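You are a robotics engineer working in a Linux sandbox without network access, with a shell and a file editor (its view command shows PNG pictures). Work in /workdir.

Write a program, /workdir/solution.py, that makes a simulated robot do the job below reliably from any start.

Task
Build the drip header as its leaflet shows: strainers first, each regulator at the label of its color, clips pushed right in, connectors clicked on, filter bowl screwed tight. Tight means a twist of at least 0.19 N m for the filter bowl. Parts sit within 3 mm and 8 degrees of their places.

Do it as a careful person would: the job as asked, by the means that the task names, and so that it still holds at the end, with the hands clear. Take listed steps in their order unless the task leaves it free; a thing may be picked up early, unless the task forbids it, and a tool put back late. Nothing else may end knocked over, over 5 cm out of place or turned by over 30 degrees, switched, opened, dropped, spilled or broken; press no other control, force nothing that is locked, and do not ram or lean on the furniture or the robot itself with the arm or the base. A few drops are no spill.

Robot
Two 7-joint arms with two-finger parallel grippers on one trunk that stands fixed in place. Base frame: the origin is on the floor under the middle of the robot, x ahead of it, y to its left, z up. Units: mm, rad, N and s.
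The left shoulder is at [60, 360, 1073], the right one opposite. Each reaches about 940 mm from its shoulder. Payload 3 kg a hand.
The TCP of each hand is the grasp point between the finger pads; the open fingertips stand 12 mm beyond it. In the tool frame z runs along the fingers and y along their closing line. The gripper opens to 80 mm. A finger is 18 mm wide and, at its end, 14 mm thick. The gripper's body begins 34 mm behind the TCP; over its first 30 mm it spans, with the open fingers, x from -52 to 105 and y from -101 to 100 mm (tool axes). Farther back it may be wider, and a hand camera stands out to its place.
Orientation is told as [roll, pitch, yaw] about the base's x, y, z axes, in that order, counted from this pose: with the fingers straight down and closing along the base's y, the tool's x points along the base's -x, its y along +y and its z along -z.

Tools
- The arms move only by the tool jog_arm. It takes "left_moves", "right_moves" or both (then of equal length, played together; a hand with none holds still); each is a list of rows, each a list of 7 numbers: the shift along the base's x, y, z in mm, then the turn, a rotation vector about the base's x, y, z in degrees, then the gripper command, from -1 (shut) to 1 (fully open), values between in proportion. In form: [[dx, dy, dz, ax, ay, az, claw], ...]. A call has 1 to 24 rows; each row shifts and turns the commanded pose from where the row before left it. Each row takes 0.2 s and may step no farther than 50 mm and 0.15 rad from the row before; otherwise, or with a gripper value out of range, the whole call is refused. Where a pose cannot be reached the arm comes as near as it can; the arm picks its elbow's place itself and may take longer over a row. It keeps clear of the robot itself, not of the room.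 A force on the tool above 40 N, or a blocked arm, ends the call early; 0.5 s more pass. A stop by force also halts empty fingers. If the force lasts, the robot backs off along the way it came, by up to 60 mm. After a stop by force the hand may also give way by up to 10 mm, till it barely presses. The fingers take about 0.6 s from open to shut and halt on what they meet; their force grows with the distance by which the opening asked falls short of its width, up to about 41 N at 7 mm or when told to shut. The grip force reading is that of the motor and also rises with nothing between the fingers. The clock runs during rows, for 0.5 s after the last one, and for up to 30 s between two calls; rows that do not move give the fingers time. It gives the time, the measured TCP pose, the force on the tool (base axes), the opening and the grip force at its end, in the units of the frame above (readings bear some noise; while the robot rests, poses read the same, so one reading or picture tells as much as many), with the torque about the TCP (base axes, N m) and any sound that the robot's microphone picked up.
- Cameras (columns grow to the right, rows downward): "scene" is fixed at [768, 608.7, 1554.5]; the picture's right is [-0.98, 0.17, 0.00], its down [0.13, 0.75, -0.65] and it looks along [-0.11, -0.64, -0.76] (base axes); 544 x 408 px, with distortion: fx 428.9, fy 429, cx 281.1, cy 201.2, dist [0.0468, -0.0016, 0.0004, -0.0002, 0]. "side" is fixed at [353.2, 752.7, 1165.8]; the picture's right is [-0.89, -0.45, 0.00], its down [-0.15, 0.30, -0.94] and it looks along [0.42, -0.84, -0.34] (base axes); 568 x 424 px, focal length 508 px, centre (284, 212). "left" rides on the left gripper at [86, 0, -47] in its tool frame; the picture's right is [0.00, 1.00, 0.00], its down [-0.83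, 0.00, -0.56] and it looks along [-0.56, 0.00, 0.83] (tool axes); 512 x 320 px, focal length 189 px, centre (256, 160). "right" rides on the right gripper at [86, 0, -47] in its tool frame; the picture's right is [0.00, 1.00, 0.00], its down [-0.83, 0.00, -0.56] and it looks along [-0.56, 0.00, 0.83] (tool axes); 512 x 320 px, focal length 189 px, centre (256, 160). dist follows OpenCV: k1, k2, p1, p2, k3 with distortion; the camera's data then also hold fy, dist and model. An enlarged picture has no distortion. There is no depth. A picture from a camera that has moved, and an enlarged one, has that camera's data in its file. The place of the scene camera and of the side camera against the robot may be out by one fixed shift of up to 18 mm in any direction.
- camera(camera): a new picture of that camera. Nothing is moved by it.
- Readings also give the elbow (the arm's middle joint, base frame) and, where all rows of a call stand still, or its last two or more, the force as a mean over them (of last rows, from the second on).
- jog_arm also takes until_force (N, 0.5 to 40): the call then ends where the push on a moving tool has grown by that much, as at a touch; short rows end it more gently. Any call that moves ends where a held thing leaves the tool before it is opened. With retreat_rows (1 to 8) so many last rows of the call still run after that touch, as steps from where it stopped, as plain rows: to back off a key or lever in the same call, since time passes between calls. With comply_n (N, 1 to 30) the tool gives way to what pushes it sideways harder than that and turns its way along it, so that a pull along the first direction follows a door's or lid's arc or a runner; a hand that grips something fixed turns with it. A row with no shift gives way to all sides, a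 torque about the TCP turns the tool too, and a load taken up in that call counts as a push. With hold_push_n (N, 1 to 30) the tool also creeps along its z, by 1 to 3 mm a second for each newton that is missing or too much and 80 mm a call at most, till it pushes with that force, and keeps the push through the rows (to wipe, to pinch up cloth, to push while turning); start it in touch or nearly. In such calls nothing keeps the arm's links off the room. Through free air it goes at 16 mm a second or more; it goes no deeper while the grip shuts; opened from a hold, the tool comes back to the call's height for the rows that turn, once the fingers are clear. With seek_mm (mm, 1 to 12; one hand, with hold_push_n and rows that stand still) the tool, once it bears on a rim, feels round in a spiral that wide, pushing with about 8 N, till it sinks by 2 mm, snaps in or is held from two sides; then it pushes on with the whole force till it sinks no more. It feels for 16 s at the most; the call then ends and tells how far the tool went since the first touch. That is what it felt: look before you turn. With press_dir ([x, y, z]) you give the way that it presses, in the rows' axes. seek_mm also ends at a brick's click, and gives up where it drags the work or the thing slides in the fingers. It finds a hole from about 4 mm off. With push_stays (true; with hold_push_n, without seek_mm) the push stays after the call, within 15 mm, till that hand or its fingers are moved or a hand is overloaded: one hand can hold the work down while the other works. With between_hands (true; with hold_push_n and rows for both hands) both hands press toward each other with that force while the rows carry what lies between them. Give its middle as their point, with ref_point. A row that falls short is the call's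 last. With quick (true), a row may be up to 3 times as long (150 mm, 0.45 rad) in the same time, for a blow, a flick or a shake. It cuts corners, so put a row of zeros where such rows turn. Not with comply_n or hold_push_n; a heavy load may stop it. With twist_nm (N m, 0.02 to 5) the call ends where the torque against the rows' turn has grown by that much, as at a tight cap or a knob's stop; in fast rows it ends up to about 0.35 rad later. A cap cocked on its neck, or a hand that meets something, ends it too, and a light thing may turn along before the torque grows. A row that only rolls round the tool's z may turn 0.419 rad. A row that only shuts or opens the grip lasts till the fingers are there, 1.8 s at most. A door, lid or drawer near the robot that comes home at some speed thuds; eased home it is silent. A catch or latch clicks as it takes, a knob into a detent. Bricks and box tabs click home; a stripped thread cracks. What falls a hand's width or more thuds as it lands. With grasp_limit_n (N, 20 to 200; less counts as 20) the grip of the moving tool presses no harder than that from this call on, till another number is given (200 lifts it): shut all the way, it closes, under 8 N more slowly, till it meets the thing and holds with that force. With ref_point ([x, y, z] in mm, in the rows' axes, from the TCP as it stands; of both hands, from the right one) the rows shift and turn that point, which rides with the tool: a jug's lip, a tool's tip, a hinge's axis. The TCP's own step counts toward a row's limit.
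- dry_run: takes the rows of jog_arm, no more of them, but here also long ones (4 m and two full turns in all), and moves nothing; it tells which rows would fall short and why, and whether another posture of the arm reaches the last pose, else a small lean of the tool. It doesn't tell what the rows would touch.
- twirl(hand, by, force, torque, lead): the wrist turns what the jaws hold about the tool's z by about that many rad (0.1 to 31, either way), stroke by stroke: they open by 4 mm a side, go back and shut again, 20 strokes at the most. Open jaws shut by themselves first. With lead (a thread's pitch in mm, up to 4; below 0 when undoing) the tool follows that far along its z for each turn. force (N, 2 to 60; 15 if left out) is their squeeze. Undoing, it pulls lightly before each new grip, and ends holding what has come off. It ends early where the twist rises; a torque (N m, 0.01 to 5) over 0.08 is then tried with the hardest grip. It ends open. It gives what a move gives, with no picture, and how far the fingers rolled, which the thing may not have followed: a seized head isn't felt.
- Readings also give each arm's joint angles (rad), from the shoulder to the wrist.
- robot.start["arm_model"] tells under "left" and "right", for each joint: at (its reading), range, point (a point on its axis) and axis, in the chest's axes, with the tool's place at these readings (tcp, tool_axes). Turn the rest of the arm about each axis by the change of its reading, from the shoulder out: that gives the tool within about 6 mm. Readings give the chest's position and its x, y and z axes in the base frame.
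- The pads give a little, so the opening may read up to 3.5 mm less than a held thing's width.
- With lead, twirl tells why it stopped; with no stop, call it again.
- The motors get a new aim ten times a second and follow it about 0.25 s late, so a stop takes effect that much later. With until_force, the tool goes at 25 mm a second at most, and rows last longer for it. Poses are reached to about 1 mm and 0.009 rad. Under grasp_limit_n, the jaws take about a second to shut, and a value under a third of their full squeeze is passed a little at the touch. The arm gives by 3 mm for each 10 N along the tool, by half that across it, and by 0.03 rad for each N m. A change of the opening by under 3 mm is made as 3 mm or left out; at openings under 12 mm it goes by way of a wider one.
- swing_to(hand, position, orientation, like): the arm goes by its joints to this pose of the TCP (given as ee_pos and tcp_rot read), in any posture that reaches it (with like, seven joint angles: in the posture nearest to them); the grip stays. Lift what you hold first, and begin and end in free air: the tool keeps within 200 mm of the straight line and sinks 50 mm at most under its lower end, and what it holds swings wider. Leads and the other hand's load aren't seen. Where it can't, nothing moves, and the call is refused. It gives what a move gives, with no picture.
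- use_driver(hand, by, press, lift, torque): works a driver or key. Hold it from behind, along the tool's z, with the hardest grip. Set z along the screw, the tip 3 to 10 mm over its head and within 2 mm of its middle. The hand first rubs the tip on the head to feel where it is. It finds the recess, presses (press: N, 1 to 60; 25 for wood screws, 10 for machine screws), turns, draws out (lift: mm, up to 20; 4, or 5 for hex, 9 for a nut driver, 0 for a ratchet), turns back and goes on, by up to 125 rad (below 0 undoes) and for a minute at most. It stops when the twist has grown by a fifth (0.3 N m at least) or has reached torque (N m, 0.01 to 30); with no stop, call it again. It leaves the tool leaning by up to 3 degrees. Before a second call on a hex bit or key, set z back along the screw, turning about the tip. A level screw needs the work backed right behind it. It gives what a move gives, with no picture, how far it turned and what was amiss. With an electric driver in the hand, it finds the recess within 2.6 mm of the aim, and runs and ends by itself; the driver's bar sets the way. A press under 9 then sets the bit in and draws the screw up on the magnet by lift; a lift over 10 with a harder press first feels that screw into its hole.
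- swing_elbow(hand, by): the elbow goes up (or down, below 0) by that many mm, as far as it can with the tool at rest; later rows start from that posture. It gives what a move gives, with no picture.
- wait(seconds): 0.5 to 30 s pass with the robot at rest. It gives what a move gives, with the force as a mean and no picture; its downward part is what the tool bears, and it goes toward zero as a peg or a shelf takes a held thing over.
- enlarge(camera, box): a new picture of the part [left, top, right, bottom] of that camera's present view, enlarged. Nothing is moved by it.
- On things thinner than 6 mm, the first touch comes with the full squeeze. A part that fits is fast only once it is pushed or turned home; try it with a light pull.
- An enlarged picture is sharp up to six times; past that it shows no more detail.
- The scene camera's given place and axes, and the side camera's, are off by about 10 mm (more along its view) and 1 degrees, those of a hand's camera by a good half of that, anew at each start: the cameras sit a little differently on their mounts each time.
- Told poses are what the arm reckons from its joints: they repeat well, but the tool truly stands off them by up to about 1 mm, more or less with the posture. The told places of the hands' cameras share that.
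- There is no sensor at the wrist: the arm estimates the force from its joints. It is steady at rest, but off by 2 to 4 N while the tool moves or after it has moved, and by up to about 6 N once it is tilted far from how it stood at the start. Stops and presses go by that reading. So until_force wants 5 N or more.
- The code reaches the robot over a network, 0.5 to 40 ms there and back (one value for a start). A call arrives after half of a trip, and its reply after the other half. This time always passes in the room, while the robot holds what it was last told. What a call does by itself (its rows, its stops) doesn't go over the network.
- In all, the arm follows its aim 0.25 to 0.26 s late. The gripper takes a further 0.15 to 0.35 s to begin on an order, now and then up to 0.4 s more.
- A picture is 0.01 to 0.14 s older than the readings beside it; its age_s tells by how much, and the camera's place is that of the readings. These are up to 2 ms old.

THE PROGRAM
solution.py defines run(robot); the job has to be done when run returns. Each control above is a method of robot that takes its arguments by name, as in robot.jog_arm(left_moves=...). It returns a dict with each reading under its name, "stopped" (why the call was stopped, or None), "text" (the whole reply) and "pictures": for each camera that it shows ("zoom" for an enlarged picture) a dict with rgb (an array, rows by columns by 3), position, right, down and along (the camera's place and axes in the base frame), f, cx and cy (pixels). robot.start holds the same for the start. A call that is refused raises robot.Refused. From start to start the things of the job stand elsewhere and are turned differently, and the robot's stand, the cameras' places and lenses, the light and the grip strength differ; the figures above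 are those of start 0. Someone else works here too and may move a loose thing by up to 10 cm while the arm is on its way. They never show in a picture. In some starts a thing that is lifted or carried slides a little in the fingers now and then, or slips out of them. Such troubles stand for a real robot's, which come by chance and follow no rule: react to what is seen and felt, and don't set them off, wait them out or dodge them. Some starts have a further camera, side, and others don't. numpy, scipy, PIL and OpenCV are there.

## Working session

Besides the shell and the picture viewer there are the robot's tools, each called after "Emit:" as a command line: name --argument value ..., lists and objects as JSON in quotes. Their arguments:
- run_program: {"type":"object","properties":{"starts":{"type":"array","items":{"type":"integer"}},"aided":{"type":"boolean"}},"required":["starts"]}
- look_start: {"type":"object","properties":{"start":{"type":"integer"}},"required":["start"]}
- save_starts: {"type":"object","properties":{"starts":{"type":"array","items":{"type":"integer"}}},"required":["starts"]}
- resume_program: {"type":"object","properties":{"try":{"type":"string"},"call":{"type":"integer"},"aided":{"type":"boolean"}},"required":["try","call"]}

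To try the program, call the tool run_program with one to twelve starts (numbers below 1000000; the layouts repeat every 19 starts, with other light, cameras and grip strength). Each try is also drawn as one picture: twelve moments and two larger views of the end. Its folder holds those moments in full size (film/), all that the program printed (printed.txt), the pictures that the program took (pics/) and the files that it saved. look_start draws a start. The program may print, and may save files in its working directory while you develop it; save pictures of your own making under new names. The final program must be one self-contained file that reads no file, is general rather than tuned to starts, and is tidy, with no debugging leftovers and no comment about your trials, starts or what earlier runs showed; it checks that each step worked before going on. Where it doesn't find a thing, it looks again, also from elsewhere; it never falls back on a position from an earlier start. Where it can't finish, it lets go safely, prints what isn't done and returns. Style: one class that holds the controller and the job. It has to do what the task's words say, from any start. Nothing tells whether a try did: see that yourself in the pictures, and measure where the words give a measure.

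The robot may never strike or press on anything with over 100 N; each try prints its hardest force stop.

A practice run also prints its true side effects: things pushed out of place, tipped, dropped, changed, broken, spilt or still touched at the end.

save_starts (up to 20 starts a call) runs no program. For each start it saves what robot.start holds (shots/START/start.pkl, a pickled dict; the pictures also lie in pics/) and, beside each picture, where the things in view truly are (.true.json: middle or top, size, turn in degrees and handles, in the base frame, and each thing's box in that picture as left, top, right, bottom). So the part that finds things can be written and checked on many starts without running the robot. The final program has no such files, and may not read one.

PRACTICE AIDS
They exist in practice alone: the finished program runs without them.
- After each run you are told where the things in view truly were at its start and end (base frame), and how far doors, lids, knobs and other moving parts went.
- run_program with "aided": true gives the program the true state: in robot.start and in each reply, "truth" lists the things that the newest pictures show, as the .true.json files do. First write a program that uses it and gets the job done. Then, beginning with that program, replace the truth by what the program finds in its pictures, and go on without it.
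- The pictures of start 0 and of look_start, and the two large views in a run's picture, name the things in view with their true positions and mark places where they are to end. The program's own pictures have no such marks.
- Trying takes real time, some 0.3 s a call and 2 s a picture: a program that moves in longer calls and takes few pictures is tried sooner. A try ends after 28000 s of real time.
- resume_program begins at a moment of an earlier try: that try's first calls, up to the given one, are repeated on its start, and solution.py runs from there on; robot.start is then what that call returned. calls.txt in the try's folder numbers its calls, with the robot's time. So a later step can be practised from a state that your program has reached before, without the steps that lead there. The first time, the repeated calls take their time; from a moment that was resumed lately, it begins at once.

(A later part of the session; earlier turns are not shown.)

```bash
cd /workdir && sed -n 1000,1464p solution.py
```

```text
        self.places = [Record(name=name, step=number, seat=shifted(KINDS[name].seat[0], y, KINDS[name].seat[1]))
                       for number, step in enumerate(steps) for name, y in step]
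        self.fixed = [self.header]

    def get_bearings(self, offset):
        """Finds the header, the rack and the parts."""
        self.park()
        views = self.scan(offset)
        for hand, camera in self.cameras.items():
            camera.tint = bench_tint([view for view in views if view.hand == hand])
        for view in views:
            view.evidence = colour_evidence(view)
        self.find_header(views)
        for view in views:
            explain(view, self.header)
        for fit in find(RACK, [STANDING], 1, views, np.full(MAP_SIZE, self.bench), self.fixed, loose=False):
            self.fixed.append(Record(name="rack", body=RACK, pose=fit.pose))
        self.take_stock(views)

    def take_stock(self, views):
        """Finds every part that is still to be mounted, and the room that the hands have."""
        for view in views:
            set_aside(view, self.fixed, self.bench)
        self.bare, self.terrain = chart(views, self.bench)
        floor = relief(np.full(MAP_SIZE, self.bench, np.float32), self.fixed).clip(max=self.bench + 17)
        self.loose, self.surveyed = [], True
        for name, kind in KINDS.items():
            count = sum(place.name == name for place in self.places)
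            if count:
                fits = find(kind.body, kind.rests, count, views, floor, self.fixed + self.loose)
                self.loose += [thing(name, self.grounded(fit)) for fit in fits]
                for view, fit in product(views, fits):
                    explain(view, fit)

    def grounded(self, fit):
        """A fitted pose, set onto the bench if it nearly touches that."""
        gap = placed(fit.pose, fit.body.corners)[:, 2].min() - self.bench
        return shifted(z=-gap * (gap < 2)) @ fit.pose

    def others(self, skipped):
        return [each for each in self.fixed + self.loose if each is not skipped]

    # ------------------------------------------------------------ plans

    def reliefs(self, skipped=None):
        heights = relief(self.terrain, self.others(skipped))
        return [widened(heights, margin) for margin in (1, 4, 8)]

    def holds(self, kind, poses, reliefs, wanted=True):
        """For each pose of a part, each hand and each wanted grip: the least cost of the hold, and the tool's pose."""
        tools = spins(kind.body, poses)[:, None] @ np.array([grip.pose for grip in kind.grips])[:, None]
        slants = np.multiply([grip.slant for grip in kind.grips], wanted)[:, None]
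        level = (np.abs(tools[..., 2, 1]) < slants) & (tools[..., 2, 2] < -0.3)
        costs = np.full((len(SIDES), *level.shape), np.inf)
        for index in np.flatnonzero(level.any((0, 2))):
            some = level[:, index]
            costs[:, :, index][:, some] = crowding(reliefs, tools[:, index][some], kind.grips[index])
        for arm, cost in zip(self.arms.values(), costs):
            cost[np.isfinite(cost)] += strains(arm, tools[np.isfinite(cost)])
        for hand, pose in self.mishaps:
            near = np.linalg.norm(tools[..., :3, 3] - pose[:3, 3], axis=-1) < 30
            costs[list(SIDES).index(hand)] += 4 * (near & ((tools[..., :3, :3] * pose[:3, :3]).sum((-2, -1)) > 2.75))
        costs = costs.swapaxes(0, 1)
        best = tools[np.arange(len(poses))[:, None, None], np.arange(len(kind.grips)), costs.argmin(-1)]
        return costs.min(-1) + [grip.cost / 2 for grip in kind.grips], best

    def spare_poses(self, kind, near, skipped):
        """Poses in which a part can rest on the bare bench, well away from all else."""
        free = (self.bare > 0) & (relief(self.terrain, self.others(skipped)) < self.bench + 1)
        room = cv2.distanceTransform(np.uint8(free), cv2.DIST_L2, 3)[::20, ::20]
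        spots = np.argwhere(room > 0) * 20 + MAP_ORIGIN
        ranks = np.linalg.norm(spots - near[:2], axis=1) - 8 * np.minimum(room[room > 0], 70)
        chosen = []
        for spot in spots[np.argsort(ranks)]:
            if len(chosen) < 12 and all(np.linalg.norm(spot - other) > 55 for other in chosen):
                chosen.append(spot)
        ways = np.concatenate([yawed(kind.body, rest, 30) for rest in kind.rests])
        return (shifted(*np.transpose(chosen), self.bench)[:, None] @ ways).reshape(-1, 4, 4)

    def errand(self, deed, part, grips, picks, drops, targets, onward=0):
        """The cheapest way to take a part to one of the targets, given the holds at both ends."""
        costs = picks[0] + drops[0] + onward
        target, arm, grip = np.unravel_index(costs.argmin(), costs.shape)
        return Record(deed=deed, cost=costs.min(), part=part, hand=list(SIDES)[arm], grip=grips[grip], place=None,
                      pick=picks[1][0, arm, grip], drop=drops[1][target, arm, grip], target=targets[target])

    def picks(self, part):
        return self.holds(part.kind, part.pose[None], self.reliefs(part))

    def plan(self, places):
        """The next errand: a part straight to the most awkward of the places, else to where it can be taken anew."""
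        reliefs, wishes = self.reliefs(), []
        for place in places:
            kind = KINDS[place.name]
            target = self.header.pose @ place.seat @ shifted(*-kind.short * kind.way)
            before = np.linspace(0, kind.clear, 1 if kind.body.round else 5)
            costs, tools = self.holds(kind, target @ shifted(*np.outer(-kind.way, before)), reliefs)
            wishes.append((place, target[None], (costs.max(0, keepdims=True), tools[:1])))
        wishes.sort(key=lambda wish: -np.sort(wish[2][0].min(1).ravel())[:8].clip(max=20).sum())
        for place, target, drops in wishes:
            parts = [(part, self.picks(part)) for part in self.loose if part.name == place.name]
            errands = [self.errand(self.insert, part, part.kind.grips, picks, drops, target) for part, picks in parts]
            for errand in errands:
                errand.place = place
            for part, picks in sorted(parts, key=lambda pair: pair[1][0].min()):
                if min(errand.cost for errand in errands) > 9 and np.isfinite(picks[0].min() + drops[0].min()):
                    errands.append(self.detour(part, picks, drops, target[0]))
            if errands and np.isfinite(min(errand.cost for errand in errands)):
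                return min(errands, key=lambda errand: errand.cost)
        names = sorted({place.name for place in places})
        for errand in (errand for part in self.loose if part.name in names for errand in self.remedies(part)):
            if np.isfinite(errand.cost):
                return errand
        raise RuntimeError(f"no {' or '.join(names)} was found that can be taken to its place")

    def detour(self, part, picks, drops, target):
        """The errand that lays a part out so that it can then be taken to its target."""
        spare, reliefs = self.spare_poses(part.kind, (part.pose + target)[:3, 3] / 2, part), self.reliefs(part)
        stays = self.holds(part.kind, spare, reliefs, cheapest(picks, 12))
        fit = np.isfinite(picks[0] + stays[0]).any((1, 2))
        onward = np.full((len(spare), 1, 1), np.inf)
        onward[fit] = (self.holds(part.kind, spare[fit], reliefs, cheapest(drops, 30))[0] + drops[0]).min(
            (1, 2), keepdims=True)
        return self.errand(self.set_down, part, part.kind.grips, picks, stays, spare, onward + 2)

    def remedies(self, part):
        """Errands that may help with a part for which there is no way to its place."""
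        yield self.turning_over(part)
        costs, tools = self.holds(part.kind, part.pose[None], [widened(relief(self.terrain, self.fixed), 2)] * 3)
        best = np.unravel_index(costs.argmin(), costs.shape)
        bulk = hand_points(part.kind.grips[best[2]].opening)
        for other in self.loose if np.isfinite(costs[best]) else []:
            alone = widened(relief(np.zeros_like(self.terrain), [other]), 3)
            if other is not part and overlap(alone, tools[best][None], bulk) > -1:
                yield self.clearing(other, 3 * other.pose[:3, 3] - 2 * part.pose[:3, 3])
        skin = placed(part.pose, part.body.points)
        top = skin[skin[:, 2] > skin[:, 2].max() - 3]
        for spot in (top.mean(0), 0.25 * top.mean(0) + 0.75 * top[top[:, 0].argmin()]):
            yield self.dragging(part, np.r_[spot[:2], top[:, 2].max()])

    def clearing(self, part, toward):
        """The errand that puts a part down elsewhere."""
        picks, spare = self.picks(part), self.spare_poses(part.kind, toward, None)
        stays = self.holds(part.kind, spare, self.reliefs(), cheapest(picks, 12))
        return self.errand(self.set_down, part, part.kind.grips, picks, stays, spare)

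    def turning_over(self, part):
        """The errand that lets a part go on the bare bench, turned as nearly upright as a hand can hold it."""
        picks, heights = self.picks(part), self.reliefs(part)[-1]
        ways = np.array([leaning(azimuth, tilt) @ turned("z", spin) for azimuth, tilt, spin
                         in product((-110, -90, -70, 70, 90, 110), (15, 35, 50), range(0, 360, 90))])
        ways = shifted(*self.spare_poses(part.kind, np.r_[620, part.pose[1, 3]], None)[0, :3, 3]) @ ways
        drops = np.full_like(picks[0], np.inf), picks[1].copy()
        for arm, index in np.argwhere(np.isfinite(picks[0][0]) & cheapest(picks, 20)):
            grip = part.kind.grips[index]
            corners = placed(inverted(grip.pose), part.body.corners)
            tools = shifted(z=overlap(heights, ways, np.r_[hand_points(grip.opening), corners]) + 1) @ ways
            falls, ups = placed(tools, corners)[..., 2].min(1) - self.bench, (tools @ inverted(grip.pose))[:, 2]
            costs = strains(list(self.arms.values())[arm], tools) + falls / 3 + 30 * (np.abs(ups[:, 0]) - ups[:, 2])
            drops[0][0, arm, index], drops[1][0, arm, index] = costs.min(), tools[costs.argmin()]
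        errand = self.errand(self.set_down, part, part.kind.grips, picks, drops, [None])
        errand.target = errand.drop @ inverted(errand.grip.pose)
        return errand

    def dragging(self, part, spot):
        """The errand that draws a part along the bench by a spot on its top, best to where it can be gripped."""
        reliefs, lying = self.reliefs(part), part.body.round and abs(part.pose[2, 2]) < 0.7
        ways = unit(np.outer([1, -1], part.pose[:3, 2] * (1, 1, 0))) if lying else ring(1, 0, 8)
        shifts = shifted(*(np.arange(5, 95, 5)[:, None, None] * ways).reshape(-1, 3).T)
        shrunk = cv2.erode(reliefs[0], np.ones((7, 7)))
        blocked = overlap(shrunk, shifts @ part.pose, part.body.points).reshape(-1, len(ways)) > 4
        picks = self.holds(FINGERTIPS, shifted(*spot)[None], reliefs)
        ends = shifts[:, None, None] @ picks[1]
        costs = np.stack([strains(arm, tools) + crowding(reliefs, tools, FINGERTIPS.grips[0]) for arm, tools
                          in zip(self.arms.values(), ends.swapaxes(0, 1).reshape(len(SIDES), -1, 4, 4))])
        costs = np.maximum.accumulate(costs.reshape(len(SIDES), *blocked.shape, -1), 1)
        costs[:, np.logical_or.accumulate(blocked)] = costs[:, :4] = np.inf
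        costs = costs.reshape(len(SIDES), len(shifts), -1).swapaxes(0, 1)
        onward, fit = np.zeros((len(shifts), 1, 1)), np.isfinite(costs + picks[0]).any((1, 2))
        onward[fit] = self.holds(part.kind, shifts[fit] @ part.pose, reliefs)[0].min((1, 2), keepdims=True)
        onward = 3 * onward.clip(max=20) + shifts[:, :1, 3:] / 30
        return self.errand(self.drag, part, FINGERTIPS.grips, picks, (costs, ends), shifts @ part.pose, onward)

    # ------------------------------------------------------------ handling

    def approach(self, errand):
        """Looks at a part anew while the hand comes down over it; returns the pose in which to take it."""
        hand, part = errand.hand, errand.part
        hold, views, fit = inverted(part.pose) @ errand.pick, [], part
        self.travel(hand, errand.pick, 110 * UP, errand.grip.opening)
        for height in (45, 30):
            views.append(self.look(hand, middle(part.body, fit.pose), 2.5))
            starts = [fit.pose, climb(part.body, fit.pose[None], views, freedom(3, 0), 5)]
            fit = max([appraised(part.body, start, views, freedom(2, 3, 1, 2), (3, 2, 1.5, 1, 1), self.others(part))
                       for start in starts], key=lambda fit: fit.edges)
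            require(fit.edges > 0.6 and fit.colours > 0.1, f"the {part.name} is not where it was")
            pick = slanted(part, self.grounded(fit) @ hold, errand.pick[2, 1])
            self.move(hand, shifted(z=height) @ pick, within=height / 50)
        part.pose = self.grounded(fit)
        return pick

    def grasp(self, errand, pose):
        hand, part = errand.hand, errand.part
        self.press(hand, pose, 8)
        require(apart(self.tool(hand), pose)[0] < 3, f"something is in the way of the {part.name}")
        self.held = Record(hand=hand, part=part, body=part.body, grip=errand.grip,
                           pose=inverted(self.tool(hand)) @ part.pose)
        self.set_opening(hand, 0)
        self.check_grip()

    def fetch(self, errand):
        self.grasp(errand, self.approach(errand))
        self.loose = [other for other in self.loose if other is not errand.part]
        self.move(errand.hand, shifted(z=25) @ self.tool(errand.hand), step=8)

    def gripping(self):
        return -4 < self.readings[self.held.hand + "_opening"] - self.held.grip.width < 2

    def check_grip(self):
        require(self.gripping(), f"the {self.held.part.name} is not in the fingers")

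    def sight_held(self):
        """Measures how the held part sits in the fingers; returns the view."""
        held, tool = self.held, self.tool(self.held.hand)
        self.check_grip()
        view = self.look(held.hand, middle(held.body, self.held_pose()), 2)
        fit = fit_held(held.body, self.held_pose(), view, self.others(None))
        require(fit.edges > 0.3, f"the {held.part.name} sits askew in the fingers")
        held.pose = inverted(tool) @ fit.pose
        return view

    def held_pose(self):
        return self.tool(self.held.hand) @ self.held.pose

    def holding_at(self, target, short=0):
        """The tool's pose, turned no more than need be, that has the held part short of a target by some mm."""
        pose, target = self.held_pose(), target @ shifted(*-short * self.held.part.kind.way)
        if self.held.body.round:
            turn = np.cross(pose[:3, 2], target[:3, 2])
            target = nudged(pose, np.r_[target[:3, 3] - pose[:3, 3], turn], pose[:3, 3])
        return target @ inverted(self.held.pose)

    def let_go(self):
        self.held.part.pose = self.held_pose()
        held, self.held = self.held, None
        self.set_opening(held.hand, held.grip.opening)
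        self.move(held.hand, shifted(z=60) @ self.tool(held.hand), step=20)

    def set_down(self, errand):
        hand, part = errand.hand, errand.part
        self.fetch(errand)
        self.travel(hand, errand.drop, 25 * UP)
        self.sight_held()
        self.move(hand, self.holding_at(shifted(z=10) @ errand.target))
        self.press(hand, self.holding_at(shifted(z=-0.5) @ errand.target), 6)
        self.let_go()
        self.loose.append(part)
        self.surveyed = any(abs(rest[2, 2] - errand.target[2, 2]) < 0.01 for rest in part.kind.rests)

    def drag(self, errand):
        hand, shift = errand.hand, difference(errand.pick, errand.drop)[0]
        self.press(hand, shifted(z=-8) @ self.approach(errand), 5)
        self.surveyed = False
        for pose in shifted(*np.outer(shift, np.linspace(0.1, 1, 10))) @ self.tool(hand):
            if self.jog(hand, self.rows(hand, [pose], 5, 0.1), hold_push_n=12, press_dir=DOWN.tolist()):
                break
        self.move(hand, shifted(z=50) @ self.tool(hand), step=15)

    def free_hand(self):
        """Puts whatever is still in the fingers down on the bare bench."""
        held = self.held
        self.set_opening(held.hand, 0)
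        if self.readings[held.hand + "_opening"] > 2.5:
            kind, arm = held.part.kind, list(SIDES).index(held.hand)
            spare = self.spare_poses(kind, self.tool(held.hand)[:3, 3], None)
            costs, tools = self.holds(kind, spare, self.reliefs(), [grip is held.grip for grip in kind.grips])
            best, grip = np.unravel_index(costs[:, arm].argmin(), costs[:, arm].shape)
            require(np.isfinite(costs[best, arm, grip]), f"there is no room to put the {held.part.name} down")
            self.travel(held.hand, tools[best, arm, grip], 25 * UP)
            self.press(held.hand, tools[best, arm, grip], 6)
        self.let_go()

    # ------------------------------------------------------------ mounting

    def sight_seat(self, place, view):
        """Where a view shows a place to be: by the header, and for a connector by its regulator too."""
        seat, correction = self.header.pose @ place.seat, self.headers[view.hand] @ inverted(self.header.pose)
        for base in self.fixed:
            beneath = place.name == "connector" and "regulator" in base.name and apart(base.pose, seat)[0] < 60
            if base is self.header or beneath:
                near = [*self.others(base), Record(body=self.held.body, pose=self.held_pose())]
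                pose, edges = fit_edges(base.body, correction @ base.pose, [view], freedom(0.8, 0.1, 0.5),
                                        (2, 1.5, 1, 1), near)
                correction = pose @ inverted(base.pose) if edges > 0.6 else correction
        return correction @ seat

    def push_home(self, seat):
        """Eases the held part past the rim, then pushes it; returns whether it is in far enough to be let go."""
        hand, kind = self.held.hand, self.held.part.kind
        for short in (kind.short + 6, kind.short):
            if self.press(hand, self.holding_at(seat, short), 8):
                break
        for _ in range(2):
            if kind.push and shortfall(kind, self.held_pose(), seat) < kind.entered:
                self.press(hand, self.holding_at(seat, -kind.push), kind.push)
            if "heard: snap" in self.readings["text"] or shortfall(kind, self.held_pose(), seat) < 2:
                return True
        return shortfall(kind, self.held_pose(), seat) < kind.caught

    def insert(self, errand):
        """Takes a part to its place, lines it up, pushes it home and lets go."""
        hand, part, kind = errand.hand, errand.part, errand.part.kind
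        self.fetch(errand)
        self.travel(hand, errand.drop, (kind.short - kind.clear) * kind.way)
        sideways = (errand.drop @ inverted(errand.grip.pose))[:3, [axis for axis in (0, 2, 1) if not kind.way[axis]]]
        for nudge in NUDGES:
            seat = shifted(*sideways @ nudge) @ self.sight_seat(errand.place, self.sight_held())
            self.move(hand, self.holding_at(seat, kind.clear - 5), within=0.4)
            if self.push_home(seat):
                self.let_go()
                require(self.confirm(errand), f"the {part.name} is not at its place")
                return
            self.move(hand, self.holding_at(seat, kind.clear), step=10)
        raise RuntimeError(f"the {part.name} does not go into its place")

    def sight_mounted(self, hand, part, seat):
        """The best fit of a part at a seat, or on the way into it, in new pictures from two places."""
        views = [self.look(hand, middle(part.body, seat), 2.5)]
        self.jog(hand, self.rows(hand, [shifted(-45, 0, 20) @ self.tool(hand)], 25, 0.1) + self.rest(hand))
        views.append(self.look(hand, middle(part.body, seat), 2.5))
        fits = [appraised(part.body, seat @ shifted(*-gap * part.kind.way), views, freedom(1.5, 3, 2, 2),
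                          (3, 2, 1.5, 1, 1), self.others(part)) for gap in (0, 5, 10, 15)]
        return max(fits, key=lambda fit: fit.merit - abs(shortfall(part.kind, fit.pose, seat)) / 100)

    def confirm(self, errand):
        """Looks whether a part is at its place, and takes hold again of one that stands short of its seat."""
        hand, part, place = errand.hand, errand.part, errand.place
        seat = self.headers[hand] @ place.seat
        for _ in range(3):
            fit = self.sight_mounted(hand, part, seat)
            gap = shortfall(part.kind, fit.pose, seat)
            if fit.merit < part.kind.proof or fit.colours < 0.13:
                return False
            if gap < part.kind.short + 2.5:
                part.pose = self.header.pose @ place.seat
                self.fixed.append(part)
                self.places = [other for other in self.places if other is not place]
                return True
            part.pose = seat @ shifted(*-gap * part.kind.way)
            pose = part.pose @ inverted(errand.target) @ errand.drop
            self.move(hand, shifted(z=70) @ pose, shifted(z=35) @ pose, within=0.6)
            self.grasp(errand, pose)
            self.push_home(seat)
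            self.let_go()
        raise RuntimeError(f"the {part.name} stands short of its seat")

    def remember_mishap(self, errand):
        """Makes later plans shy of the hold, at the start or the end of an errand, at which that went wrong."""
        tool = self.tool(errand.hand)
        self.mishaps.append((errand.hand, min(errand.pick, errand.drop, key=lambda pose: apart(pose, tool)[0])))

    def recover(self, errand, offset):
        """Empties the hand, sees whether a lost part has fallen into its place, and surveys the bench anew."""
        if self.held:
            self.free_hand()
        if errand and any(place is errand.place for place in self.places):
            self.travel(errand.hand, errand.drop, 60 * UP, errand.grip.opening)
            self.confirm(errand)
        self.take_stock(self.scan(offset))

    def mount_parts(self):
        """Mounts the parts step by step; after any surprise the bench is surveyed anew."""
        errand, vain_rounds = None, 0
        while self.header is None or self.places:
            require(vain_rounds < PATIENCE, "the work does not get on")
            before, offset = len(self.places), (0, 40, -30)[vain_rounds % 3]
            try:
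                if self.header is None:
                    self.get_bearings(offset)
                if not self.surveyed:
                    self.recover(errand, offset)
                errand = None
                if self.places:
                    errand = self.plan([place for place in self.places if place.step == self.places[0].step])
                    errand.deed(errand)
            except self.troubles as trouble:
                print("Setback:", trouble)
                self.surveyed = False
                if errand:
                    self.remember_mishap(errand)
            vain_rounds = vain_rounds + 1 if len(self.places) == before else 0

    def stroke_for(self, bowl):
        """The hand and its poses, clockwise round the bowl, for the longest stroke that has room."""
        reliefs, strokes = self.reliefs(bowl), []
        for hand, tilt, side in product(SIDES, (20, 35, 45, 55, 62), (1, -1)):
            grip = Record(pose=shifted(z=68) @ leaning(0, tilt, side), width=48, opening=62)
            tools = self.headers[hand] @ inverted(self.header.pose) @ bowl.pose
            tools = tools @ turned("z", np.arange(120, -121, -5)) @ grip.pose
            postures, costs = inverse(self.arms[hand], tools)
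            costs += crowding(reliefs, tools, grip)
            smooth = np.abs(np.diff(postures, axis=0)).max(1) < 0.35
            strokes += [(costs[first:last + 1].max() + 80 / (last - first), hand, tools[first:last + 1])
                        for first, last in combinations(range(len(tools)), 2)
                        if 4 <= last - first <= 16 and smooth[first:last].all()]
        cost, hand, tools = min(strokes, key=lambda stroke: stroke[0])
        require(np.isfinite(cost), "there is no room to turn the bowl")
        return hand, tools

    def turn_bowl(self, hand, tools, limit, **options):
        """Turns the bowl stroke by stroke, till three in a row are stopped or a limit in degrees is reached."""
        self.travel(hand, tools[0], opening=62)
        angle = refusals = 0
        while refusals < 3 and angle < limit:
            self.set_opening(hand, 0)
            require(self.readings[hand + "_opening"] > 40, "the bowl is not in the fingers")
            stop = self.jog(hand, self.rows(hand, tools[1:], 5, 0.065), **options)
            done = apart(tools[0], self.tool(hand))[1]
            angle, refusals = angle + done, refusals + 1 if stop else 0
            self.set_opening(hand, 62)
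            self.move(hand, *tools[:round(done / 5) + 1][::-1])
        self.move(hand, shifted(z=60) @ tools[0])
        return angle, refusals == 3

    def tighten_bowl(self):
        """Screws the bowl down till the twist rises; one that jams high on its thread is backed off first."""
        bowl, angle = self.fixed[-1], 0
        hand, tools = self.stroke_for(bowl)
        home = self.headers[hand] @ inverted(self.header.pose) @ bowl.pose @ shifted(z=-THREAD_DEPTH)
        for _ in range(3):
            try:
                if angle:
                    self.turn_bowl(hand, tools[::-1], angle + 90)
                angle, tight = self.turn_bowl(hand, tools, 6 * 360, twist_nm=TIGHT_TWIST)
                if tight and shortfall(bowl.kind, self.sight_mounted(hand, bowl, home).pose, home) < THREAD_DEPTH / 2:
                    return
                angle *= tight
            except self.troubles as trouble:
                print("Setback:", trouble)
                angle = 0
                self.set_opening(hand, 62)
        raise RuntimeError("the bowl does not get tight")

    def withdraw(self):
        """Leaves nothing in the fingers and takes both hands clear of the bench."""
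        try:
            if self.held:
                self.free_hand()
            self.park()
        except self.troubles as trouble:
            print("The hands are not clear:", trouble)

    def run(self):
        try:
            self.mount_parts()
            self.tighten_bowl()
            print("The drip header is built.")
        except self.troubles as trouble:
            missing = ", ".join(place.name for place in self.places) if self.header else "all parts"
            print(f"Not done, as {trouble}. Still to mount: {missing or 'nothing'}. The bowl is not screwed tight.")
        self.withdraw()


def run(robot):
    DripHeaderJob(robot).run()
```

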